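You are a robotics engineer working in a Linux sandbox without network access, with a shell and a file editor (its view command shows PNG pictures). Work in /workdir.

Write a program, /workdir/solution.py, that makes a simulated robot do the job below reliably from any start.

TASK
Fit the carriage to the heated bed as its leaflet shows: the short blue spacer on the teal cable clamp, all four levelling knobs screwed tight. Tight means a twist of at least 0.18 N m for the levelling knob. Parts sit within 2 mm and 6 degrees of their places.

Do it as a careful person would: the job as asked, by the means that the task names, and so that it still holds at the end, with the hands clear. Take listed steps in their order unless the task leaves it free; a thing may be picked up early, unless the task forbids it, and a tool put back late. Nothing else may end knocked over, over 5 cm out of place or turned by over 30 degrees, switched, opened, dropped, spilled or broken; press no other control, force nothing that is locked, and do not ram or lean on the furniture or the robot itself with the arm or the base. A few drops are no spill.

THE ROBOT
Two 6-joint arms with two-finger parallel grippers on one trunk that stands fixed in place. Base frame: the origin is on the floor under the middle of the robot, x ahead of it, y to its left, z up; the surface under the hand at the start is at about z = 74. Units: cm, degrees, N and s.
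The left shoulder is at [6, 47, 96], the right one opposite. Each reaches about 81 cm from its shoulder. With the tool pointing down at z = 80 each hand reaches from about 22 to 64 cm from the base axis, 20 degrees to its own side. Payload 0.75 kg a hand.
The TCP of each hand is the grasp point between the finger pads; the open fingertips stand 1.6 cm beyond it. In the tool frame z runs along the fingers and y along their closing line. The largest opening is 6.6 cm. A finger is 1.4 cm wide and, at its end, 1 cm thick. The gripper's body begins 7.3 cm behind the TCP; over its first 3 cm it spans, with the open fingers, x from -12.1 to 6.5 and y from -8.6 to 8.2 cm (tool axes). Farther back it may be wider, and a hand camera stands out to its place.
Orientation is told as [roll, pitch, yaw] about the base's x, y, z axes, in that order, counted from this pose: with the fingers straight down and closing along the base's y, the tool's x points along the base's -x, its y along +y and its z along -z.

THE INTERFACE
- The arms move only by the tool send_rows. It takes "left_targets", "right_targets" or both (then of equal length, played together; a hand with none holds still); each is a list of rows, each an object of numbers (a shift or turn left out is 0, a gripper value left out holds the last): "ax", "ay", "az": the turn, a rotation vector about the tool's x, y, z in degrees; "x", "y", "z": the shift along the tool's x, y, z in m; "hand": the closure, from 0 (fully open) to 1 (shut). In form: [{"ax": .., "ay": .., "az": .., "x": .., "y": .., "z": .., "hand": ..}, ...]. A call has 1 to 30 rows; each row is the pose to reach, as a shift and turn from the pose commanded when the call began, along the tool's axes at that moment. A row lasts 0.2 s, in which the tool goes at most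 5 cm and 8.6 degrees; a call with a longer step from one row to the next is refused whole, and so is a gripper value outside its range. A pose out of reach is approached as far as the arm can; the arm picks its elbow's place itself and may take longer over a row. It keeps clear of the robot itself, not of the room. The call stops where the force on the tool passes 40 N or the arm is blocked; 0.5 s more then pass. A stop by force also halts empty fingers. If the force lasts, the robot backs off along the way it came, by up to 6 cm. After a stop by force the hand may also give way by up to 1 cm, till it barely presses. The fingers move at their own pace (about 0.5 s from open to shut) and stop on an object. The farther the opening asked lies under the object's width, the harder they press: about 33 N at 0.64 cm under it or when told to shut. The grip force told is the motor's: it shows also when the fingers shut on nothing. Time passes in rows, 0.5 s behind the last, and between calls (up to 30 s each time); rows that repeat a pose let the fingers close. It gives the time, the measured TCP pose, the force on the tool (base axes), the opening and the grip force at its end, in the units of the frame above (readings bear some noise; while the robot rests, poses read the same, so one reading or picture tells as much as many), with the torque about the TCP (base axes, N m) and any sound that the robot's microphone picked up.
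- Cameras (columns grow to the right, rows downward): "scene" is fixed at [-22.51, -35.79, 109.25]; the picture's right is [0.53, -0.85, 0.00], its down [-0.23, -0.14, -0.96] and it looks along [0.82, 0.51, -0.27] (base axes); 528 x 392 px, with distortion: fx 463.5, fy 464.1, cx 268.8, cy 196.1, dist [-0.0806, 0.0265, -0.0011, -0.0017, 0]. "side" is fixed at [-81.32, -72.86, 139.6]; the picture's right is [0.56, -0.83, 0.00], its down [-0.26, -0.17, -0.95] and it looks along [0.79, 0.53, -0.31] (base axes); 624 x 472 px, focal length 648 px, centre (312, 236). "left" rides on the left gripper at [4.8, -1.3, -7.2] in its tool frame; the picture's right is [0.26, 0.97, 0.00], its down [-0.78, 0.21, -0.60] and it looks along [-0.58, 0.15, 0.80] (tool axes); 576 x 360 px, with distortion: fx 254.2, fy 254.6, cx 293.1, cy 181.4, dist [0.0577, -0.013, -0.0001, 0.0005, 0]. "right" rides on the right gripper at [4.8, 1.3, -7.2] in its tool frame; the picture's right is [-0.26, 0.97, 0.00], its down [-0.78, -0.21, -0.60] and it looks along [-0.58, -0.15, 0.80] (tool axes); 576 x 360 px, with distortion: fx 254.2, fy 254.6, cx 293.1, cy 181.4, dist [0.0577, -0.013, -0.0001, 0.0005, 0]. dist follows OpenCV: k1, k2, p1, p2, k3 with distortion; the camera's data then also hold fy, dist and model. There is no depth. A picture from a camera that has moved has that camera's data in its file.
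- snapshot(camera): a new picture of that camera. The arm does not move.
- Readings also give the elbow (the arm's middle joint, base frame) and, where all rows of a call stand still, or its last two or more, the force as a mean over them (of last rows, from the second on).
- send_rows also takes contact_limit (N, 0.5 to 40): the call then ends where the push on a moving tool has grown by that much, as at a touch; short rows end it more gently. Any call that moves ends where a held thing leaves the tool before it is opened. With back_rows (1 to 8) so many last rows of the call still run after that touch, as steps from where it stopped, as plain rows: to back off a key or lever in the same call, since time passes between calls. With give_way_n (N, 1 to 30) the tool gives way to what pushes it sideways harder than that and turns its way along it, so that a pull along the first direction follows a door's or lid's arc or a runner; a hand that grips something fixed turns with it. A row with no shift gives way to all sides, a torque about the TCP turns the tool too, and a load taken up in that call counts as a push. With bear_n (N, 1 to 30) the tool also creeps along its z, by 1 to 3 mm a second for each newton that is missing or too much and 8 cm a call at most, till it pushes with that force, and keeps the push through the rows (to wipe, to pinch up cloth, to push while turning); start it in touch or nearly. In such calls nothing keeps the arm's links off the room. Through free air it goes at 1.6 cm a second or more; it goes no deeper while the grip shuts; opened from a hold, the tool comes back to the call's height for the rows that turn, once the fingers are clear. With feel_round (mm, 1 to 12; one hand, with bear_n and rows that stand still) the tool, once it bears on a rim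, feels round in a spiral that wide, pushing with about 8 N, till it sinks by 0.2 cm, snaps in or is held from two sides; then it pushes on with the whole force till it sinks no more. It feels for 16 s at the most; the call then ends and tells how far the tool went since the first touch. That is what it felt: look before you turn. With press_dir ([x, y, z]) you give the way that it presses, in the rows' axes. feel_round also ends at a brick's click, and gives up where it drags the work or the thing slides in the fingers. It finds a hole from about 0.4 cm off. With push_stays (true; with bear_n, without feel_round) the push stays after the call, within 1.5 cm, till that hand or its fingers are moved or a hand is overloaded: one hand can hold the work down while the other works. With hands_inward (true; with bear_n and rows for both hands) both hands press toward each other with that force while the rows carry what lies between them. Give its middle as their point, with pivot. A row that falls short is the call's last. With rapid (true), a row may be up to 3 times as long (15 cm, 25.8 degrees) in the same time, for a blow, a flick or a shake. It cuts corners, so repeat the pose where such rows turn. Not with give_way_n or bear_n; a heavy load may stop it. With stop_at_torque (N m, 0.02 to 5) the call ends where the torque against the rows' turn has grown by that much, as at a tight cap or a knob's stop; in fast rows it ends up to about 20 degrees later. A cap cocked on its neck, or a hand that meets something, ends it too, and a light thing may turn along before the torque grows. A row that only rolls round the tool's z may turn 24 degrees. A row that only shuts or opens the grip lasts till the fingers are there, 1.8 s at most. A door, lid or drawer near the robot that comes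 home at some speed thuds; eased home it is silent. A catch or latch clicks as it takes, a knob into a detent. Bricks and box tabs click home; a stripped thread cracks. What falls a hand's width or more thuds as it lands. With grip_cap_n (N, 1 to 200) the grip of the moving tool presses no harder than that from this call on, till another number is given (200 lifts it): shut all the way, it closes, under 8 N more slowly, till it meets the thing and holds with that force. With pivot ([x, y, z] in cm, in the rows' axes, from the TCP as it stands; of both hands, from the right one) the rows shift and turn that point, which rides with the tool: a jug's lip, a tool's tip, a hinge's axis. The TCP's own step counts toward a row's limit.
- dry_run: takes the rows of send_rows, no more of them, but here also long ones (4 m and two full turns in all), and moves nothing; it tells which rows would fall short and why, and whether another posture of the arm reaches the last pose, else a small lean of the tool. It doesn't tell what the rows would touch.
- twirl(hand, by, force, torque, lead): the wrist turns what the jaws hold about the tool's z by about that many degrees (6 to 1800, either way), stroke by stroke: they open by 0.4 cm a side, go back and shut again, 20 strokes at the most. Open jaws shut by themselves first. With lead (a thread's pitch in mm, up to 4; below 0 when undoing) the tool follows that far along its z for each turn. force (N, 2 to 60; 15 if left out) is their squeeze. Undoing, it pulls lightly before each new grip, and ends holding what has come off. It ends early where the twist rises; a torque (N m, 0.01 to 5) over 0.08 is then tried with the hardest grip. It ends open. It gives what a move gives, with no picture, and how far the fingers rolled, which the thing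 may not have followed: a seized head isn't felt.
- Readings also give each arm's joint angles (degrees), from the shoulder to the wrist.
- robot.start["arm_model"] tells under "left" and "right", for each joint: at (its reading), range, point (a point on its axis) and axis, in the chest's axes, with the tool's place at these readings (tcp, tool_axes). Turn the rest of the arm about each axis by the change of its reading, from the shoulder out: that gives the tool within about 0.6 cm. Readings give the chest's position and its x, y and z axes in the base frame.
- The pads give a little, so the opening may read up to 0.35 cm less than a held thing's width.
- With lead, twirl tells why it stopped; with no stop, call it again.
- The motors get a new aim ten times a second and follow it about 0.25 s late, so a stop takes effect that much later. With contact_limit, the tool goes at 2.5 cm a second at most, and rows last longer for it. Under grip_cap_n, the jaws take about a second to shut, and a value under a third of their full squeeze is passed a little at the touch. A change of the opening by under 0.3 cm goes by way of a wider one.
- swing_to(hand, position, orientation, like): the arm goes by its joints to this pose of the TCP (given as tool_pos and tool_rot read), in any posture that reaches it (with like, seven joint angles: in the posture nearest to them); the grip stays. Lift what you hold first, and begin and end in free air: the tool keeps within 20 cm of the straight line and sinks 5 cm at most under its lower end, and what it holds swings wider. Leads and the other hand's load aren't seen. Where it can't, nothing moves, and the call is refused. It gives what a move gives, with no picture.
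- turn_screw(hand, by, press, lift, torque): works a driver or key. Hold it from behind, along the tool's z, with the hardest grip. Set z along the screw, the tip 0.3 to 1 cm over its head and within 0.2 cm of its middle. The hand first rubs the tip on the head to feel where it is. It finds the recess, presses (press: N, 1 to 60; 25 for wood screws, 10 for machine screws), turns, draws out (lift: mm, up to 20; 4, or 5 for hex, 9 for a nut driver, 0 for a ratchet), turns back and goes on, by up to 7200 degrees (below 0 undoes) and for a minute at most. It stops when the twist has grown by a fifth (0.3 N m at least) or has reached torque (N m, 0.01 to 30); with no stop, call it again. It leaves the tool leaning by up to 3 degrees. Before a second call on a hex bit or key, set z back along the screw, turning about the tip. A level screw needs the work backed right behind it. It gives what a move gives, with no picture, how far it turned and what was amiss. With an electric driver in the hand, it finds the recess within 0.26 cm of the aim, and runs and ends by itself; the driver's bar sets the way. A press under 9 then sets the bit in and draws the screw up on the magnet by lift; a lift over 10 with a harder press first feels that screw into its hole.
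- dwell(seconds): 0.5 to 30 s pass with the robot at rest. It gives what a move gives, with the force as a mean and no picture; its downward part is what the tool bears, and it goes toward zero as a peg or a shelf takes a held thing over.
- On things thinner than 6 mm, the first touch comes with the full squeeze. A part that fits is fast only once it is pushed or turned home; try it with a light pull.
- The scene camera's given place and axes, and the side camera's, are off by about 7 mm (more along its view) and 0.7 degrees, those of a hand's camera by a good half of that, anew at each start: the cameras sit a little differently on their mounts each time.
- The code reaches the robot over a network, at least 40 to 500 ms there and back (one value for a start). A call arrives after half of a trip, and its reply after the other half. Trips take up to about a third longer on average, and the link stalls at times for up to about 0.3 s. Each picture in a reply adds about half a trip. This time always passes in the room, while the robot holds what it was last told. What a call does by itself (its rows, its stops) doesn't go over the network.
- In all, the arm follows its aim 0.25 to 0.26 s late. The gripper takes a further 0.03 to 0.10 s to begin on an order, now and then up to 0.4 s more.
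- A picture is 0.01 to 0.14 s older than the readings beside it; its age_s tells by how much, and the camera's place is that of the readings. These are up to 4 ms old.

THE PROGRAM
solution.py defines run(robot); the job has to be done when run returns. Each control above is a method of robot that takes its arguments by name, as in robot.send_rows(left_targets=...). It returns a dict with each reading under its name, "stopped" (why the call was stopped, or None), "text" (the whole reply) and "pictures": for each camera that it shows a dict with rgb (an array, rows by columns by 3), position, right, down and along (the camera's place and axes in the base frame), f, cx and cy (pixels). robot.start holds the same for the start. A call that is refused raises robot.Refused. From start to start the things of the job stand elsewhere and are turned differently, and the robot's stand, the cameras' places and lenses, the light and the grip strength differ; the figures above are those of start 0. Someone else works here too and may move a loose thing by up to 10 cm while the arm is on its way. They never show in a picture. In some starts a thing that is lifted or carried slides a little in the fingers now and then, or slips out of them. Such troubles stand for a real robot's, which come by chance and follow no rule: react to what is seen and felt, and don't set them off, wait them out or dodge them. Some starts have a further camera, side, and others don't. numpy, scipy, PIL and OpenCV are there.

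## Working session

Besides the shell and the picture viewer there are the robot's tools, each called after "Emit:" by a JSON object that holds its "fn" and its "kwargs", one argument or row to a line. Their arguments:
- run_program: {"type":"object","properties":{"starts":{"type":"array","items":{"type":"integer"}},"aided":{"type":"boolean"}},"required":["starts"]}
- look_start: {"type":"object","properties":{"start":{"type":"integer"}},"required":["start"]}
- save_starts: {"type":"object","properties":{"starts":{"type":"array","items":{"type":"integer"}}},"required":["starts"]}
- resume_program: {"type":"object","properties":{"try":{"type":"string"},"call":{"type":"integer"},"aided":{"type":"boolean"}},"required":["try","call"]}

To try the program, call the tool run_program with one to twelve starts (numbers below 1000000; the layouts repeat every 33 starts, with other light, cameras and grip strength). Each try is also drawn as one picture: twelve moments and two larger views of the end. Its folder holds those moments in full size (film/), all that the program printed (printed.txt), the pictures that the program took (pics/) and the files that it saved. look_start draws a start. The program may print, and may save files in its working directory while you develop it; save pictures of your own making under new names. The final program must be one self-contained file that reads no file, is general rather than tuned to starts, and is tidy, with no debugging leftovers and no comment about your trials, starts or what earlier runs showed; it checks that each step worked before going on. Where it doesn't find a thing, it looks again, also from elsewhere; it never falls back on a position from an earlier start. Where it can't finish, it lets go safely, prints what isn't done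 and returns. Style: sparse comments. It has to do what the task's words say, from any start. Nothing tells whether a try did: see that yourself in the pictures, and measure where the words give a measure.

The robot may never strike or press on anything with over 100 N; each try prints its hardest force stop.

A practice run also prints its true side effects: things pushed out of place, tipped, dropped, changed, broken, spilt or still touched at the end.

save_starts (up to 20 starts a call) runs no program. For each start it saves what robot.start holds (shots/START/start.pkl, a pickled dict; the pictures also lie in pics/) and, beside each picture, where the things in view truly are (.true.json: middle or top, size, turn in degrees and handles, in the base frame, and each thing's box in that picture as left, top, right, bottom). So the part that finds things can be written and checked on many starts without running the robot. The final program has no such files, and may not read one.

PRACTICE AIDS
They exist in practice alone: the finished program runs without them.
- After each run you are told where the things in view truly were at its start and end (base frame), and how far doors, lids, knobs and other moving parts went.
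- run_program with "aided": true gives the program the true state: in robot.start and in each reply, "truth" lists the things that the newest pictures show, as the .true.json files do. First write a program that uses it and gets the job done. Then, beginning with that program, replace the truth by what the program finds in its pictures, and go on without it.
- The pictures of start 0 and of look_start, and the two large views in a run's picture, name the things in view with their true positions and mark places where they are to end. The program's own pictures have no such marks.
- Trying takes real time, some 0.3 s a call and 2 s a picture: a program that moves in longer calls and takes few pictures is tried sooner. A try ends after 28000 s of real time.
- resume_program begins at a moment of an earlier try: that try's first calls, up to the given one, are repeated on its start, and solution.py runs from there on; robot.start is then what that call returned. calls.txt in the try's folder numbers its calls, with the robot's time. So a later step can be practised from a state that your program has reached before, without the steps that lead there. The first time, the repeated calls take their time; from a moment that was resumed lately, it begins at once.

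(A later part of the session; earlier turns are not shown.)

View /workdir/tmp/m.png

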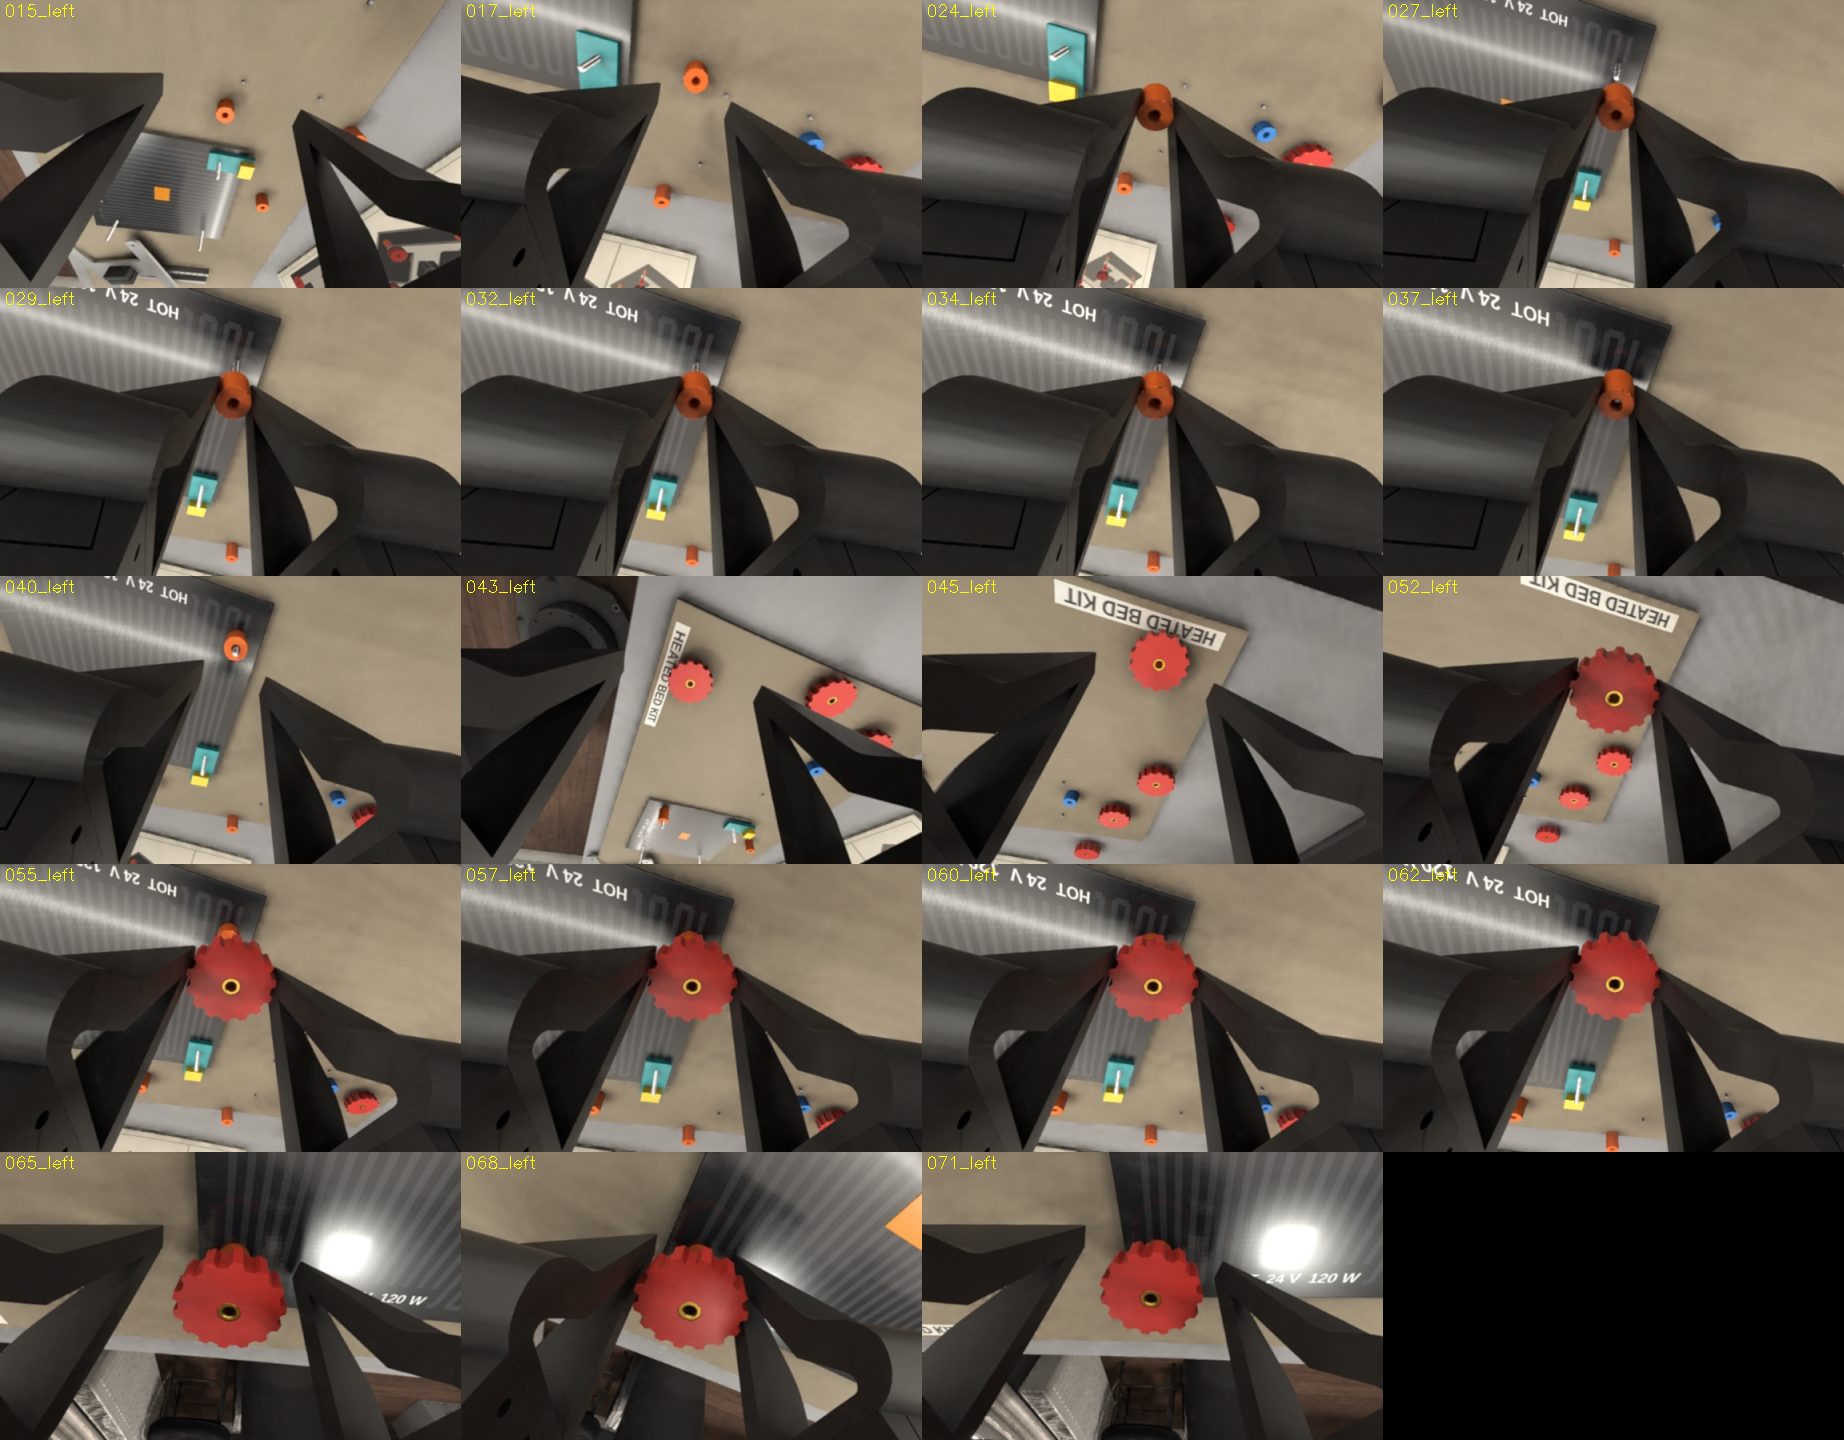

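```bash
cd /workdir; ls; ls src dev runs; wc -l src/*.py dev/*.py; cat src/a_geom.py src/b_view.py
```

```text
dev
pics
runs
shots
solution.py
src
start0
tmp
dev:
ana.py
build.py
common.py
exp1.py
exp2.py
exp3.py
exp4.py
exp5.py
lib0.py
log.py
mont.py
replay.py
sol.py

runs:
003_start0
004_start0
005_start0
006_start0
007_start0
008_start0
008_start7
009_start0
010_start0
011_start0

src:
a_geom.py
b_view.py
c_models.py
c_parts.py
d_arm.py
e_rig.py
  100 src/a_geom.py
  182 src/b_view.py
  117 src/c_models.py
  119 src/c_parts.py
  229 src/d_arm.py
  145 src/e_rig.py
   64 dev/ana.py
    8 dev/build.py
   34 dev/common.py
   31 dev/exp1.py
   32 dev/exp2.py
   25 dev/exp3.py
   41 dev/exp4.py
   21 dev/exp5.py
   42 dev/lib0.py
   18 dev/log.py
   15 dev/mont.py
   43 dev/replay.py
  892 dev/sol.py
 2158 total
"""Fit the carriage to the heated bed: spacers, carriage, levelling knobs.

Lengths are in cm. Poses are 4x4 matrices; a twist is a shift followed by a
rotation vector in radians. The heated bed is the yardstick: each picture of it
refines both its place and the joint errors of the arm that took the picture.
"""
import cv2
import numpy as np
from scipy.spatial.transform import Rotation

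DEG = np.pi / 180
UP = np.array([0.0, 0.0, 1.0])
TOOL_DOWN = np.diag([-1.0, 1.0, -1.0])


# ---------------------------------------------------------------- geometry

def norm(v):
    return np.linalg.norm(v, axis=-1)


def unit(v):
    v = np.asarray(v, float)
    return v / np.maximum(norm(v), 1e-9)[..., None]


def wrap(angle, period=360.0):
    return (angle + period / 2) % period - period / 2


def heading(v):
    return np.arctan2(v[1], v[0]) / DEG


def level(angle):
    return np.array([np.cos(angle * DEG), np.sin(angle * DEG), 0.0])


def turn(axis, degrees):
    return Rotation.from_rotvec(unit(axis) * degrees * DEG).as_matrix()


def swing(a, b):
    """The smallest rotation that takes direction a to direction b."""
    return turn(np.cross(a, b), between(a, b))


def between(a, b):
    return np.arctan2(norm(np.cross(a, b)), np.dot(a, b)) / DEG


def pose(position=(0, 0, 0), rotation=None):
    T = np.eye(4)
    T[:3, 3] = position
    if rotation is not None:
        u, _, v = np.linalg.svd(rotation)
        T[:3, :3] = u @ v
    return T


def upright(position, yaw):
    """A tool pose with the fingers down; the hand's camera faces along `yaw`."""
    return pose(position, turn(UP, yaw) @ TOOL_DOWN)


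def inverse(T):
    return np.linalg.inv(T)


def carry(T, points):
    return np.asarray(points, float) @ T[:3, :3].T + T[:3, 3]


def shifted(T, shift):
    return pose(shift) @ T


def from_twist(x):
    return pose(x[:3], Rotation.from_rotvec(x[3:]).as_matrix())


def to_twist(T):
    return np.r_[T[:3, 3], Rotation.from_matrix(T[:3, :3]).as_rotvec()]


def difference(goal, now):
    """Shift and turn from one pose to another, in base axes."""
    spin = Rotation.from_matrix(goal[:3, :3] @ now[:3, :3].T).as_rotvec()
    return np.r_[goal[:3, 3] - now[:3, 3], spin]


def spread(shift, degrees):
    """Covariance of a twist from its standard deviations."""
    return np.diag(np.r_[np.ones(3) * shift, np.ones(3) * degrees * DEG] ** 2)


def ramp(x, low, high):
    return np.clip((x - low) / (high - low), 0, 1)


# ---------------------------------------------------------------- pictures

def sample(image, uv):
    flat = np.clip(uv.reshape(-1, 2), -1e4, 1e4).astype(np.float32)
    grid = np.r_[flat, np.zeros((512 - len(flat) % 512, 2), np.float32)].reshape(-1, 512, 2)
    out = cv2.remap(image, grid, None, cv2.INTER_LINEAR, borderMode=cv2.BORDER_REPLICATE)
    depth = image.shape[2:]
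    return out.reshape((-1,) + depth)[:len(flat)].reshape(uv.shape[:-1] + depth)


def shares(rgb):
    return np.moveaxis(rgb / (rgb.sum(-1, keepdims=True) + 30), -1, 0)


class View:
    """One picture. Points are given in the camera's own frame."""

    def __init__(self, picture, gains=1.0):
        self.rgb = (picture["rgb"] * np.float32(gains)).astype(np.float32)
        self.shape = self.rgb.shape[:2]
        self.focal = np.array([picture["f"], picture.get("fy", picture["f"])])
        self.centre = np.array([picture["cx"], picture["cy"]])
        self.dist = np.array(picture.get("dist", np.zeros(5)), float)
        axes = np.c_[picture["right"], picture["down"], picture["along"]]
        self.told = pose(picture["position"], axes)
        self.camera = self.told
        self.uncover()

    def uncover(self):
        self.free = np.zeros(self.shape, np.float32)
        self.free[3:-3, 3:-3] = 1

    def project(self, points):
        xy = np.clip(points[..., :2] / np.maximum(points[..., 2:], 0.1), -1.6, 1.6)
        x, y = xy[..., 0], xy[..., 1]
        k1, k2, p1, p2, k3 = self.dist
        r = x * x + y * y
        g = 1 + r * (k1 + r * (k2 + r * k3))
        u = x * g + 2 * p1 * x * y + p2 * (r + 2 * x * x)
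        v = y * g + 2 * p2 * x * y + p1 * (r + 2 * y * y)
        return np.stack([u, v], -1) * self.focal + self.centre

    def rays(self, uv):
        flat = ((np.reshape(uv, (-1, 2)) - self.centre) / self.focal)[:, None]
        xy = cv2.undistortPoints(flat, np.eye(3), self.dist)[:, 0]
        return np.c_[xy, np.ones(len(xy))]

    def on_level(self, uv, height):
        """Base-frame points where the pixels' rays meet a level plane."""
        rays = self.rays(uv) @ self.camera[:3, :3].T
        eye = self.camera[:3, 3]
        return eye + rays * ((height - eye[2]) / np.minimum(rays[:, 2], -1e-3))[:, None]

    def pixels(self, points):
        return self.project(carry(inverse(self.camera), points))

    def sees(self, uv):
        return sample(self.free, uv) > 0.99

    def hide(self, points, margin):
        hull = cv2.convexHull(self.project(points).round().astype(np.int32))
        cv2.fillConvexPoly(self.free, hull, 0)
        cv2.polylines(self.free, [hull], True, 0, 2 * margin)

    def hide_fingers(self, hand, gap):
        for hull in finger_hulls(gap):
            self.hide(carry(hand, hull), 3)


class Edges:
    """Sample points on a thing's edges: place, direction and the way out."""

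    def __init__(self, points, along, out, test):
        self.points = np.asarray(points, float)
        self.along = np.broadcast_to(np.asarray(along, float), self.points.shape)
        self.out = np.broadcast_to(np.asarray(out, float), self.points.shape)
        self.test = test

    def only(self, keep):
        return Edges(self.points[keep], self.along[keep], self.out[keep], self.test)

    def drawn(self, view, T):
        uv = view.project(carry(T, self.points))
        tangent = unit(view.project(carry(T, self.points + 0.01 * self.along)) - uv)
        normal = tangent[:, ::-1] * [1, -1]
        out = view.project(carry(T, self.points + 0.01 * self.out)) - uv
        return uv, normal * np.where((out * normal).sum(1) < 0, -1, 1)[:, None]

    def measure(self, view, T, reach):
        """Points in view, the pixels found for them, their normals and which were found."""
        uv, normal = self.drawn(view, T)
        seen = view.sees(uv)
        uv, normal = uv[seen], normal[seen]
        steps = np.arange(-reach - 3, reach + 3.01, 0.5)
        line = uv[:, None] + steps[:, None] * normal[:, None]
        across = (normal[:, ::-1] * [1, -1])[:, None]
        colour = sum(sample(view.rgb, line + s * across) for s in (-1, 0, 1)) / 3
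        slope = norm(colour[:, 7:-5] - colour[:, 5:-7])
        score = slope * self.test(colour[:, 1:-11], colour[:, 11:-1])
        score[:, 1:-1] *= (slope[:, 1:-1] >= slope[:, 2:]) & (slope[:, 1:-1] >= slope[:, :-2])
        score *= np.exp(-0.7 * (steps[6:-6] / reach) ** 2)
        i, k = np.arange(len(uv)), score[:, 1:-1].argmax(1) + 1
        a, b, c = slope[i, k - 1], slope[i, k], slope[i, k + 1]
        offset = steps[k + 6] + 0.25 * np.clip((a - c) / np.minimum(a - 2 * b + c, -1e-6), -1, 1)
        found = uv + offset[:, None] * normal
        return self.points[seen], found, normal, (score[i, k] > 2.5) & view.sees(found)


def segment(a, b, out, test, step):
    a, b = np.array(a, float), np.array(b, float)
    count = max(2, int(norm(b - a) / step))
    share = (np.arange(count)[:, None] + 1) / (count + 1)
    return Edges(a + share * (b - a), unit(b - a), out, test)


def circle(centre, radius, test, count, inward=False):
    a = (np.arange(count) + 0.5) * 2 * np.pi / count
    out = np.c_[np.cos(a), np.sin(a), 0 * a]
    return Edges(centre + radius * out, np.cross(UP, out), -out if inward else out, test)


def rectangle(x0, x1, y0, y1, z, test, step):
    corners = np.array([[x0, y0, z], [x1, y0, z], [x1, y1, z], [x0, y1, z]], float)
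    return joined([segment(a, b, np.cross(unit(b - a), UP), test, step)
                   for a, b in zip(corners, np.roll(corners, -1, 0))])


def joined(edges):
    fields = [np.concatenate([getattr(e, f) for e in edges]) for f in ("points", "along", "out")]
    return Edges(*fields, edges[0].test)


def facing(edges, eye):
    return ((eye - edges.points) * edges.out).sum(1) > 0


def outline(edges, eye, depth):
    """Top edges of a slab, moved to its foot where the side shows."""
    drop = np.outer(facing(edges, eye) * depth, UP)
    return Edges(edges.points - drop, edges.along, edges.out, edges.test)


class Fit:
    """Pose of a thing in one or more views, fitted to the edges of its model.

    `model(eye, reach)` lists the edges to be seen from `eye`; `looks` pairs each
    view with the pose of the working frame in its camera; `doubt` is the
    covariance of the guess, as a twist in the thing's frame.
    """

    def __init__(self, looks, model, guess, doubt, reaches):
        prior = np.linalg.inv(doubt)
        self.twist = np.zeros(6)
        for reach in reaches:
            marks = []
            for view, frame in looks:
                T = frame @ guess @ from_twist(self.twist)
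                found = [e.measure(view, T, reach) for e in model(inverse(T)[:3, 3], reach)]
                marks.append([np.concatenate(field) for field in zip(*found)])
            for _ in range(4):
                rows = [self._linearise(view, frame @ guess, *mark)
                        for (view, frame), mark in zip(looks, marks)]
                slope, error, good = (np.concatenate(field) for field in zip(*rows))
                soft = 0.25 * reach
                weight = good / (1 + (error / soft) ** 2) / max(1.0, soft) ** 2
                total = prior + slope.T @ (slope * weight[:, None])
                self.twist += np.linalg.solve(total, slope.T @ (weight * error) - prior @ self.twist)
        self.pose = guess @ from_twist(self.twist)
        self.doubt = np.linalg.inv(total)
        self.marks = marks
        self.hits = int((good & (np.abs(error) < 1.0)).sum())
        self.share = self.hits / max(1, len(error))

    def _linearise(self, view, T, points, found, normal, good):
        def across(twist):
            return (view.project(carry(T @ from_twist(twist), points)) * normal).sum(1)

        now = across(self.twist)
        slope = np.stack([across(self.twist + d) - now for d in 1e-4 * np.eye(6)], 1) / 1e-4
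        return slope, (found * normal).sum(1) - now, good
```

```bash
cd /workdir; cat src/c_models.py src/c_parts.py
```

```text
# ---------------------------------------------------------------- the fingers

TIP, TIP_X = 1.6, 0.39


def darker(inside, outside):
    return ramp(outside.sum(-1) - inside.sum(-1), 15, 60)


def finger_edges(gap):
    edges = []
    for side in (-1, 1):
        front, back = (np.array([TIP_X + x, side * gap / 2, TIP]) for x in (0.53, -0.53))
        edges += [segment(front, back, (0, -side, 0.3), darker, 0.17),
                  segment(front, front + (0.59, side * 1.34, -3), (1, 0, 1), darker, 0.25),
                  segment(back, back + (-0.8, side * 0.15, -3), (-1, -side, 0), darker, 0.25)]
    return joined(edges)


def finger_hulls(gap):
    point = [(x, 0, TIP) for x in (-0.14, 0.92)] + [(x, y, -3.9) for x in (-1.7, 2.0) for y in (0, 2.5)]
    root = [(x, y, z) for x, z in ((2.45, -3.4), (-2.2, -3.4), (2.9, -6.0), (-2.2, -7.0)) for y in (0.0, 2.6)]
    return [(np.array(part) + (0, gap / 2, 0)) * (1, side, 1) for part in (point, root) for side in (-1, 1)]


def nominal_mount(sign):
    axes = [[0.256 * sign, 0.9665, 0], [-0.776, 0.2055 * sign, -0.5965], [-0.5765, 0.153 * sign, 0.8025]]
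    return pose((4.8, -1.3 * sign, -7.2), np.transpose(axes))


# ---------------------------------------------------------------- the heated bed

PLATE_HALF, PLATE_THICK = 9.0, 0.3
SCREWS = np.array([[6, 7.2, 0], [6, -7.2, 0], [-6, -7.2, 0], [-6, 7.2, 0]])
SCREW_TOP, CLAMP_TOP = 3.05, 0.6
TRACE_PITCH = 0.7231


def plate_test(inside, outside):
    (ri, gi, bi), (ro, go, bo) = shares(inside), shares(outside)
    plain = ramp(np.abs(ri - gi), 0.07, 0.04) * ramp(np.abs(ro - go), 0.1, 0.06)
    return plain * ramp((ro - bo) - (ri - bi), 0.015, 0.045)


def patch_test(inside, outside):
    (ri, _, bi), (ro, _, bo) = shares(inside), shares(outside)
    return ramp((ri - bi) - (ro - bo), 0.04, 0.1) * ramp(ro - bo, 0.15, 0.08)


def clamp_test(inside, outside):
    (ri, gi, _), (ro, go, _) = shares(inside), shares(outside)
    return ramp(gi - ri, 0.04, 0.09) * np.maximum(ramp(go - ro, 0.1, 0.05), darker(outside, inside))


def plug_test(inside, outside):
    (ri, gi, bi), (ro, go, bo) = shares(inside), shares(outside)
    yellow = ramp(gi - bi, 0.12, 0.2) * ramp(ri - gi, 0.16, 0.1) * ramp(ri - gi, -0.05, -0.02)
    return yellow * np.maximum(ramp(np.minimum(ro, go) - bo, 0.18, 0.12), darker(outside, inside))


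class Traces(Edges):
    """The heater's bright tracks, measured by the phase of their pattern."""

    def measure(self, view, T, reach):
        phase = np.linspace(-2 * np.pi, 2 * np.pi, 24, endpoint=False) + np.pi / 12
        step = self.out[:, None] * (phase * TRACE_PITCH / (2 * np.pi))[:, None]
        line = view.project(carry(T, self.points[:, None] + step))
        seen = view.sees(line).all(1) & (norm(line[:, 0] - line[:, -1]) > 13)
        points, out = self.points[seen], self.out[seen]
        strip = points[:, None] + step[seen]
        grey = sum(sample(view.rgb, view.project(carry(T, strip + s * self.along[seen][:, None]))).mean(-1)
                   for s in (-0.2, -0.1, 0, 0.1, 0.2)) / 5
        basis = np.c_[np.cos(phase), np.sin(phase), phase ** 0, phase, phase ** 2]
        terms = grey @ np.linalg.pinv(basis).T
        size, rest = np.hypot(terms[:, 0], terms[:, 1]), (grey - terms @ basis.T).std(1)
        shift = np.arctan2(terms[:, 1], terms[:, 0]) * TRACE_PITCH / (2 * np.pi)
        found = view.project(carry(T, points + out * shift[:, None]))
        normal = self.only(seen).drawn(view, T)[1]
        return points, found, normal, (size > 1.5) & (size > 1.8 * rest) & (size < 30)


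def unhidden(edges, eye, covers):
    """Drops points whose line of sight passes through (height, test) covers."""
    keep = np.ones(len(edges.points), bool)
    for height, covered in covers:
        rise = (height - edges.points[:, 2:]) / np.maximum(eye[2] - edges.points[:, 2:], 0.1)
        keep &= ~(covered((edges.points + rise * (eye - edges.points))[:, :2]) & (rise[:, 0] > 0.01))
    return type(edges)(edges.points[keep], edges.along[keep], edges.out[keep], edges.test)


def box_cover(x0, x1, y0, y1):
    return lambda p: (p[:, 0] > x0) & (p[:, 0] < x1) & (p[:, 1] > y0) & (p[:, 1] < y1)


def disc_cover(centre, radius):
    return lambda p: norm(p - centre[:2]) < radius


def bed_model(covers=()):
    plate = rectangle(-PLATE_HALF, PLATE_HALF, -PLATE_HALF, PLATE_HALF, 0, plate_test, 0.35)
    blocks = [rectangle(-0.9, 0.9, -1.2, 1.2, 0.02, patch_test, 0.25),
              rectangle(4.5, 9.8, 6.0, 8.4, CLAMP_TOP, clamp_test, 0.25),
              rectangle(8.2, 9.8, 6.3, 8.1, 1.4, plug_test, 0.25)]
    blocks[1] = blocks[1].only(blocks[1].points[:, 0] < 8)
    grid = np.array([[x, -7.595 + k * TRACE_PITCH, 0] for k in range(1, 21) for x in np.arange(-6.4, 7.3, 0.8)])
    grid = grid[(np.abs(grid[:, 0]) > 1.3) | (np.abs(grid[:, 1]) > 2.1)]
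    traces = Traces(grid, (1, 0, 0), (0, 1, 0), None)
    clamp = [(z, box_cover(4.2, 10.1, 5.7, 8.7)) for z in (0.2, CLAMP_TOP)]
    covers = list(covers) + [(1.4, box_cover(8, 10, 6.1, 8.3))]

    def model(eye, reach):
        low = [outline(plate, eye, PLATE_THICK)] + [traces] * (reach < 3)
        return [unhidden(e, eye, covers + clamp) for e in low] + [unhidden(e, eye, covers) for e in blocks]

    return model




# ---------------------------------------------------------------- spacers and knobs

class Kind:
    """A round part. Its frame sits at its middle, with z along its bore."""

    def __init__(self, name, radius, height, hue, hue_width):
        self.name, self.radius, self.height = name, radius, height
        self.hue, self.hue_width = hue, hue_width

    def tint(self, rgb):
        hsv = cv2.cvtColor(np.float32(rgb).reshape(-1, 1, 3), cv2.COLOR_RGB2HSV) if rgb.size else rgb
        hue, saturation, value = np.moveaxis(hsv.reshape(rgb.shape), -1, 0)
        near = ramp(np.abs(wrap(hue - self.hue)), self.hue_width + 3, self.hue_width)
        return near * ramp(saturation, 0.42, 0.52) * ramp(value, 25, 45)

    def outer_test(self, inside, outside):
        return self.tint(inside) * (1 - self.tint(outside))

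    def face_test(self, inside, outside):
        return self.tint(inside) * np.maximum(1 - self.tint(outside), darker(outside, inside))

    def bore_test(self, inside, outside):
        return self.tint(inside) * darker(outside, inside)

    def sides(self, eye, radius, top, foot):
        spread_angle = np.arccos(min(1, radius / max(norm(eye[:2]), 1e-6))) / DEG
        outs = [level(heading(eye) + s * spread_angle) for s in (-1, 1)]
        return [segment(radius * o + top * UP, radius * o + foot * UP, o, self.outer_test, 0.2)
                for o in outs if spread_angle > 65]

    def model(self, eye, reach):
        top = np.copysign(self.height / 2, eye[2])
        rim, foot = (circle(z * UP, self.radius, self.outer_test, 36) for z in (top, -top))
        end_on = np.sign(abs(eye[2]) - abs(top))
        edges = [rim.only(facing(rim, eye) != (end_on > 0)), foot.only(facing(foot, eye))]
        if abs(eye[2]) > 0.5 * norm(eye) and reach < 5:
            edges.append(circle(top * UP, 0.26, self.bore_test, 16, inward=True))
        return edges + self.sides(eye, self.radius, top, -top)


class Knob(Kind):
    TEETH = 14

    def teeth(self, radius, phase):
        angles = (np.arange(self.TEETH)[:, None] + phase + (-0.09, 0.09)).ravel() * 360 / self.TEETH
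        out = np.array([level(a) for a in angles])
        return Edges(radius * out + self.height / 2 * UP, np.cross(UP, out), out, self.face_test)

    def flanks(self):
        sides = np.tile([-1, 1], self.TEETH)
        out = np.array([level(a) for a in (np.arange(2 * self.TEETH) // 2 + 0.25 * sides) * 360 / self.TEETH])
        ahead = np.cross(UP, out) * sides[:, None]
        return Edges(1.85 * out + self.height / 2 * UP, out - 0.7 * ahead, ahead + 0.7 * out, self.face_test)

    def ring_test(self, inside, outside):
        return self.tint(inside) * (1 - self.tint(outside))

    def model(self, eye, reach):
        top = self.height / 2
        if reach > 3:
            rim, foot = (circle(z * UP, r, self.outer_test, 42) for z, r in ((top, 1.85), (top - 1.1, 1.9)))
            return [rim.only(~facing(rim, eye)), foot.only(facing(foot, eye)),
                    circle(top * UP, 0.39, self.ring_test, 12, inward=True)]
        return [self.teeth(1.95, 0), self.teeth(1.75, 0.5), self.flanks(),
                circle(top * UP, 0.39, self.ring_test, 20, inward=True)]


TALL = Kind("tall spacer", 0.78, 1.8, 20.5, 5.5)
SHORT = Kind("short spacer", 0.78, 1.2, 210, 15)
KNOB = Knob("levelling knob", 1.95, 1.5, 2, 10)


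# ---------------------------------------------------------------- the carriage

ARM_HALF, SPINE_HALF, CARRIAGE_THICK = 1.1, 2.5, 0.3
BLOCK = np.array([2.15, 1.38, 1.8])


def metal_test(inside, outside):
    (ri, _, bi), (ro, _, bo) = shares(inside), shares(outside)
    plain = ramp(np.abs(ri - bi), 0.075, 0.05) * ramp(inside.sum(-1), 150, 220)
    return plain * np.maximum(ramp((ro - bo) - (ri - bi), 0.015, 0.04), darker(outside, inside))


def block_test(inside, outside):
    return darker(inside, outside) * ramp(inside.sum(-1), 380, 300)


def carriage_cover(margin):
    def covered(p):
        x, y = np.abs(p.T)
        arm = np.hypot(x - 6, np.maximum(y - 7.2, 0)) < ARM_HALF + margin
        return arm | ((x < 6) & (y < SPINE_HALF + margin))
    return covered


def carriage_model(covers=()):
    """The carriage's frame lies on its plate's top; x runs along the spine."""
    lines, holes = [], []
    for screw in SCREWS:
        sx, sy, _ = flip = np.sign(screw)
        lines += [segment(flip * a, flip * b, flip * out, metal_test, 0.35) for a, b, out in (
            ((6 + ARM_HALF, 0, 0), (6 + ARM_HALF, 7.2, 0), (1, 0, 0)),
            ((6 - ARM_HALF, SPINE_HALF + 0.5, 0), (6 - ARM_HALF, 7.2, 0), (-1, 0, 0)),
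            ((0, SPINE_HALF, 0), (5.5 - ARM_HALF, SPINE_HALF, 0), (0, 1, 0)))]
        end = circle(screw, ARM_HALF, metal_test, 20)
        lines.append(end.only(end.out[:, 1] * sy > 0))
        holes.append(circle(screw, 0.22, metal_test, 8, inward=True))
    plate, holes = joined(lines), joined(holes)
    block = rectangle(-BLOCK[0], BLOCK[0], -BLOCK[1], BLOCK[1], BLOCK[2], block_test, 0.3)
    behind = [(z, box_cover(-2.45, 2.45, -1.65, 1.65)) for z in np.array([0.3, 0.6, 1]) * BLOCK[2]] + list(covers)

    def model(eye, reach):
        low = [plate] + [holes] * (reach < 3 and not covers)
        return [unhidden(e, eye, behind) for e in low] + [outline(block, eye, BLOCK[2])]

    return model
```

```bash
cd /workdir; cat src/d_arm.py src/e_rig.py
```

```text
# ---------------------------------------------------------------- the arms

FULL_GAP = 6.6
JOINTS = [0, 1, 3, 4, 5, 6]
JOINT_TOLERANCE = np.array([0.025, 0.03, 0.04, 0.05, 0.05, 0.15])


class Trouble(Exception):
    """A step did not go as intended."""


class Chain:
    """Kinematics of one arm; joint angles are in degrees."""

    def __init__(self, start, side):
        model = start["arm_model"][side]
        chest = np.array(start["chest position"])
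        self.home = np.array(model["at"])[JOINTS]
        self.low, self.high = np.array(model["range"])[JOINTS].T
        self.points = np.array(model["point"])[JOINTS] + chest
        self.axes = unit(np.array(model["axis"])[JOINTS])
        self.skews = [np.cross(np.eye(3), a) for a in self.axes]
        self.tool = pose(model["tcp"] + chest, np.transpose(model["tool_axes"]))
        self.shoulder = self.points[1]

    def links(self, q):
        frames = [np.eye(4)]
        for K, point, angle in zip(self.skews, self.points, (q - self.home) * DEG):
            step = np.eye(4)
            step[:3, :3] += np.sin(angle) * K + (1 - np.cos(angle)) * K @ K
            step[:3, 3] = point - step[:3, :3] @ point
            frames.append(frames[-1] @ step)
        return frames[1:]

    def forward(self, q):
        return self.links(q)[-1] @ self.tool

    def jacobian(self, q):
        frames = self.links(q)
        tcp = (frames[-1] @ self.tool)[:3, 3]
        axes = np.array([F[:3, :3] @ a for F, a in zip(frames, self.axes)])
        points = np.array([carry(F, p) for F, p in zip(frames, self.points)])
        return np.r_[np.cross(axes, tcp - points).T, axes.T] * DEG

    def solve(self, T, q):
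        """Joint angles for a pose, starting from q; None where there are none."""
        q = np.array(q, float)
        for _ in range(40):
            error = difference(T, self.forward(q))
            if np.abs(error).max() < 1e-5:
                q[5] = wrap(q[5])
                return q
            step = np.linalg.lstsq(self.jacobian(q), error, rcond=None)[0]
            q += step * min(1, 30 / np.abs(step[:5]).max())
            q[2] = np.clip(q[2], 3, 175)
        return None

    def posture(self, T):
        """Elbow-up joint angles for a pose; None where it is out of reach."""
        bearing = heading(T[:3, 3] - 20 * T[:3, 2] - self.shoulder)
        q = self.solve(T, [-bearing, 25, 70, 0, 80, 0])
        if q is None or q[2] < 20 or (q[:5] < self.low[:5] + 4).any() or (q[:5] > self.high[:5] - 4).any():
            return None
        return q


class Slack:
    """How far each joint's command has to lead it: a sag, plus friction either way."""

    SCATTER = np.array([0.06, 0.13, 0.2, 0.13, 0.22, 0.18])

    def __init__(self):
        self.terms = np.array([[0, 0.12], [-0.65, 1.1], [0.05, 0.4], [0, 0.08], [-0.1, 0.3], [0, 0.15]])
        self.doubt = np.array([np.diag([s, 0.6 * s]) ** 2 for s in (0.15, 0.5, 0.3, 0.2, 0.25, 0.2)])

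    def lead(self, way):
        return self.terms[:, 0] + way * self.terms[:, 1]

    def drift(self, amount):
        self.doubt += np.diag([1, 0.1]) * np.square(amount * self.SCATTER)[:, None, None]

    def learn(self, way, lead, moved):
        error = lead - self.lead(way)
        for j in np.flatnonzero(way * moved > 0.25):
            h = np.array([1, way[j]])
            gain = self.doubt[j] @ h / (h @ self.doubt[j] @ h + self.SCATTER[j] ** 2)
            self.terms[j] += gain * np.clip(error[j], -1, 1)
            self.doubt[j] -= np.outer(gain, h @ self.doubt[j])
        self.terms[:, 1] = np.clip(self.terms[:, 1], 0.03, 2.0)


def told_pose(reply, side):
    spin = Rotation.from_euler("xyz", reply[side + "_tool_rot"], degrees=True).as_matrix()
    return pose(reply[side + "_tool_pos"], spin @ TOOL_DOWN)


class Arm:
    """One arm. Goals are true poses: joint errors and slack are made up for here."""

    def __init__(self, robot, side):
        self.robot, self.side = robot, side
        self.chain = Chain(robot.start, side)
        self.slack = Slack()
        self.errors = np.zeros(6)
        self.hand = inverse(nominal_mount(1 if side == "left" else -1))  # the tool, seen from its camera
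        self.gains = np.ones(3)
        self.q = self.last_seen = self.chain.home
        self.read(robot.start)
        self.aim = told_pose(robot.start, side)
        self.aimed = self.q
        self.told_mount = inverse(self.aim) @ View(robot.start["pictures"][side]).told

    def read(self, reply):
        self.reply = reply
        self.gap = reply[self.side + "_finger_gap"]
        self.q = self.joints(told_pose(reply, self.side), np.array(reply[self.side + "_joint angles"])[JOINTS])

    def joints(self, told, near):
        q = self.chain.solve(told, near)
        return near if q is None else q

    @property
    def tool(self):
        return self.chain.forward(self.q + self.errors)

    def camera(self, q):
        return self.chain.forward(q + self.errors) @ inverse(self.hand)

    def snap(self):
        view = View(self.robot.snapshot(camera=self.side)["pictures"][self.side], self.gains)
        view.arm, view.gap = self, self.gap
        view.q = self.q = self.joints(view.told @ inverse(self.told_mount), self.q)
        view.camera = self.camera(view.q)
        view.hide_fingers(self.hand, self.gap)
        return view

    def bearing(self, point):
        return heading(point[:3] - self.chain.shoulder)

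    def viewpoint(self, target, aside, back, height):
        """An upright tool pose within reach from which the camera faces the target."""
        place = target - back * level(self.bearing(target) + aside) + height * UP
        for _ in range(40):
            T = upright(place, heading(target - place))
            if self.chain.posture(T) is not None and self.chain.posture(T)[2] > 30:
                return T
            place = place - level(self.bearing(place))
        raise Trouble(f"the {self.side} arm can't look there")

    def path(self, start, goal, step):
        """Joint angles along a straight line; the wrist rolls evenly."""
        end = self.chain.posture(goal)
        if end is None:
            raise Trouble(f"a pose is out of the {self.side} arm's reach")
        first = self.chain.forward(start)
        lean = between(first[:3, 2], goal[:3, 2])
        count = max(norm(goal[:3, 3] - first[:3, 3]), norm(difference(goal, first)[3:]) * 20,
                    abs(end[5] - start[5]) * 0.35, lean * 0.5) / step
        points, q = [], start
        for share in np.linspace(0, 1, int(count) + 2)[1:-1]:
            axis = first[:3, 2] + share * (goal[:3, 2] - first[:3, 2])
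            now = self.chain.forward(q)[:3, :3]
            place = first[:3, 3] + share * (goal[:3, 3] - first[:3, 3])
            q = self.joints(pose(place, swing(now[:, 2], axis) @ now), q).copy()
            q[5] = start[5] + share * (end[5] - start[5])
            points.append(q)
        return points + [end]

    def move(self, *goals, step=3.0, gap=None, rest=1, **options):
        """Passes through the goals along straight lines."""
        points = [self.q + self.errors]
        for goal in goals:
            points += self.path(points[-1], goal, step)
        before, held, way, aims = self.q, self.q, np.zeros(6), []
        for q in np.array(points[1:]) - self.errors:
            moving = np.abs(q - held) > JOINT_TOLERANCE
            way, held = np.where(moving, np.sign(q - held), way), np.where(moving, q, held)
            aims.append(held + self.slack.lead(way))
        self.send(aims + aims[-1:] * rest, gap, **options)
        self.slack.drift(min(0.03 * np.abs(self.q - before)[1:3].sum(), 1.0))

    def approach(self, goal, drop=1.0, free=True, gap=None):
        """Comes down on a pose with every joint's slack taken up the same way."""
        end, above = (self.chain.posture(shifted(goal, h * UP)) for h in (0, drop))
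        if end is None or above is None:
            raise Trouble(f"a pose is out of the {self.side} arm's reach")
        way = np.array([1, 1, 1, 1, -1, 1])
        above[[0, 3, 5]] = end[[0, 3, 5]]
        above[2] = min(above[2], end[2])
        back = above - way * [0.7, 0.8, 1.0, 1.3, 1.0, 1.3]
        first = back + self.slack.lead(-way)
        line = np.r_[np.linspace(back, above, 5), np.linspace(above, end, int(drop / 0.3) + 2)[1:], [end]]
        aims = np.r_[[first, first], line + self.slack.lead(way)] - self.errors
        self.send([(self.aimed + aims[0]) / 2, *aims], gap)
        if free:
            self.slack.drift(0.3)
            self.slack.learn(way, self.aimed - self.q, way)
        return difference(self.tool, goal)

    def send(self, aims, gap=None, **options):
        """Commands a run of joint angles as rows."""
        poses, q, T = [], self.aimed, self.aim
        for aim in aims:
            error = difference(self.chain.forward(aim), T)
            count = int(max(norm(error[:3]) / 4.6, norm(error[3:]) / DEG / 8)) + 1
            poses += [(p, self.chain.forward(p)) for p in np.linspace(q, aim, count + 1)[1:]]
            q, T = poses[-1]
        grip = {} if gap is None else {"hand": float(np.clip(1 - gap / FULL_GAP, 0, 1))}
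        while poses:
            batch, poses = poses[:20], poses[20:]
            twists = [to_twist(inverse(self.aim) @ T) * np.repeat([0.01, 1 / DEG], 3) for _, T in batch]
            rows = [dict(zip(("x", "y", "z", "ax", "ay", "az"), map(float, t)), **grip) for t in twists]
            self.read(self.robot.send_rows(**{self.side + "_targets": rows}, **options))
            self.aimed, self.aim = batch[-1]
            if self.reply["stopped"]:
                self.take_up()
                raise Trouble(f"the {self.side} arm was stopped: {self.reply['stopped']}")

    def take_up(self):
        """Guesses the commanded pose after the robot has changed it by itself."""
        self.aimed = self.q + self.slack.lead(0)
        self.aim = self.chain.forward(self.aimed)
        self.slack.drift(3)

    def fingers(self, gap, **options):
        self.send([self.aimed] * 3, gap, **options)
        return self.gap


# ---------------------------------------------------------------- calibration

BOARD_COLOUR = np.array([160, 145, 118])
PLATE_HEIGHT = 75.1


def grid(*axes):
    return np.stack(np.meshgrid(*axes, indexing="ij"), -1).reshape(-1, len(axes))


def fit_fingers(view, hand):
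    """Where the tool is for its camera, from the fingers' outline."""
    edges = finger_edges(view.gap)
    view.uncover()
    grey = cv2.GaussianBlur(view.rgb.mean(2), (0, 0), 0.7)
    normal = edges.drawn(view, hand)[1]
    shifts = grid(*[np.arange(-1.3, 1.31, 0.1)] * 3)
    uv = view.project(carry(hand, edges.points + shifts[:, None]))
    score = np.clip(sample(grey, uv + 2.5 * normal) - sample(grey, uv - 2.5 * normal), -10, 30).mean(1)
    guess = hand @ pose(shifts[score.argmax()])
    return Fit([(view, np.eye(4))], lambda eye, reach: [edges], guess, spread(0.5, 0.4), (5, 3, 2, 2))


def colour_gains(view, points):
    """Gains that give the board, seen at most of these points, its usual colour."""
    uv = view.pixels(points)
    colours = sample(view.rgb, uv[view.sees(uv)])
    if len(colours) < 30:
        return np.ones(3)
    red, _, blue = shares(colours)
    warm = colours[(red - blue > np.percentile(red - blue, 50)) & (red - blue < 0.25)]
    return BOARD_COLOUR / np.median(warm, axis=0)


def bed_guesses(view, around, height):
    """Likely poses of the bed: a grey square with a teal clamp in one corner."""
    red, green, blue = shares(cv2.GaussianBlur(view.rgb, (0, 0), 1.2))
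    grey = ramp(red - blue, 0.075, 0.045) * 2 - 1
    layers = np.float32(np.dstack([grey, ramp(green - red, 0.04, 0.09)]) * view.free[..., None])
    xs, ys = (c + np.arange(-36, 36, 0.5) for c in around[:2])
    uv = view.pixels(grid(xs, ys, [height]))
    ground = (sample(layers, uv) * view.sees(uv)[:, None]).reshape(len(xs), len(ys), 2)
    cells = grid(*[np.arange(-15, 15.1, 0.5)] * 2, [0])
    guesses = []
    for yaw in np.arange(-60, 61, 4):
        x, y, _ = (cells @ turn(UP, yaw)).T
        size = np.maximum(np.abs(x), np.abs(y))
        square = np.where(size < 9, np.where(size > 7.5, 1, 0.1), -1.0 * (size < 10.5))
        clamp = 12.0 * ((np.abs(x - 6.8) < 2.5) & (np.abs(y - 7.2) < 1.5))
        score = sum(cv2.filter2D(ground[..., k], -1, np.float32(kernel).reshape(61, 61), borderType=0)
                    for k, kernel in enumerate((square, clamp)))
        i, j = np.unravel_index(score.argmax(), score.shape)
        guesses.append((score[i, j], pose((xs[i], ys[j], height), turn(UP, yaw))))
    return [T for _, T in sorted(guesses, key=lambda g: -g[0])[:3]]


class Rig:
    """A Kalman filter over each arm's joint errors and camera mount, and the bed's pose."""

    def __init__(self, robot):
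        self.left, self.right = self.arms = [Arm(robot, side) for side in ("left", "right")]
        self.bed = None
        self.model = bed_model()
        self.prior = np.zeros((30, 30))
        for first in (0, 12):
            self.prior[first:first + 6, first:first + 6] = np.diag([1.0, 1.0, 1.0, 3.0, 3.0, 3.0]) ** 2
        self.prior[24:, 24:] = spread([0, 0, 0.3], [0.1, 0.1, 0])
        self.doubt = self.prior.copy()

    def first(self, arm):
        return 12 * self.arms.index(arm)

    def adjust_camera(self, view):
        """Sets the arm's colour gains and camera mount from a picture of the board."""
        arm = view.arm
        gains = colour_gains(view, grid(np.arange(36, 57), np.arange(-26, 38), [PLATE_HEIGHT]))
        arm.gains = arm.gains * gains
        view.rgb *= np.float32(gains)
        fit = fit_fingers(view, arm.hand)
        if fit.share > 0.6:
            arm.hand, i = fit.pose, self.first(arm) + 6
            self.prior[i:i + 6, i:i + 6] = self.doubt[i:i + 6, i:i + 6] = fit.doubt + spread(0.02, 0.05)
        view.hide_fingers(arm.hand, view.gap)
        view.camera = arm.camera(view.q)
        return fit.share > 0.6

    def loosen(self, shift, degrees):
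        """The bed may have slid."""
        self.doubt[24:, 24:] += spread([shift, shift, 0], [0, 0, degrees])

    def _expect(self, view):
        arm = view.arm

        def seen(x):
            tool = arm.chain.forward(view.q + arm.errors + x[:6])
            return arm.hand @ from_twist(x[6:12]) @ inverse(tool) @ self.bed @ from_twist(x[12:])

        now = seen(np.zeros(18))
        slope = np.zeros((6, 30))
        columns = np.r_[self.first(arm) + np.arange(12), 24:30]
        slope[:, columns] = np.transpose([to_twist(inverse(now) @ seen(d)) for d in 1e-4 * np.eye(18)]) / 1e-4
        return now, slope

    def refine(self, view, hits=60, share=0.7):
        """Learns from the bed in a picture; False where it is not seen as expected."""
        arm, i = view.arm, self.first(view.arm)
        wander = 0.015 + 0.003 * min(norm((view.q - arm.last_seen)[:3]), 30)
        self.doubt[i:i + 6, i:i + 6] += np.eye(6) * wander ** 2
        arm.last_seen = view.q
        now, slope = self._expect(view)
        expected = slope @ self.doubt @ slope.T + spread(0.025, 0.1)
        blur = np.sqrt(expected[0, 0] + expected[1, 1] + 100 * expected[5, 5]) * view.focal[0] / norm(now[:3, 3])
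        reaches = [r for r in (18, 12, 8, 5) if r < 3 * blur] + [4, 3, 2, 2]
        fit = self.fit = Fit([(view, np.eye(4))], self.model, now, expected, reaches)
        if fit.hits < hits or fit.share < share:
            return False
        gain = self.doubt @ slope.T @ np.linalg.inv(expected)
        change = gain @ fit.twist
        self.doubt += np.diag(0.08 * change) ** 2 - gain @ (expected - fit.doubt) @ gain.T
        for each in self.arms:
            own = change[self.first(each):][:12]
            each.errors, each.hand = each.errors + own[:6], each.hand @ from_twist(own[6:])
        self.bed = self.bed @ from_twist(change[24:])
        view.camera = arm.camera(view.q)
        return True

    def relearn(self, views):
        """Goes over the first pictures again, now that the errors are roughly known."""
        self.doubt = self.prior.copy()
        self.loosen(1, 2)
        return sum(self.refine(view) for view in views)

    def locate(self, view):
        """Searches a picture for the bed."""
        known, doubt = self.bed, self.doubt.copy()
        around = view.on_level([view.centre * (1, 0.6)], PLATE_HEIGHT)[0]
        for guess in bed_guesses(view, around, PLATE_HEIGHT if known is None else known[2, 3]):
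            self.bed = guess
            self.loosen(3, 10)
            if self.refine(view, hits=100):
                return True
            self.bed, self.doubt = known, doubt.copy()
        return False
```

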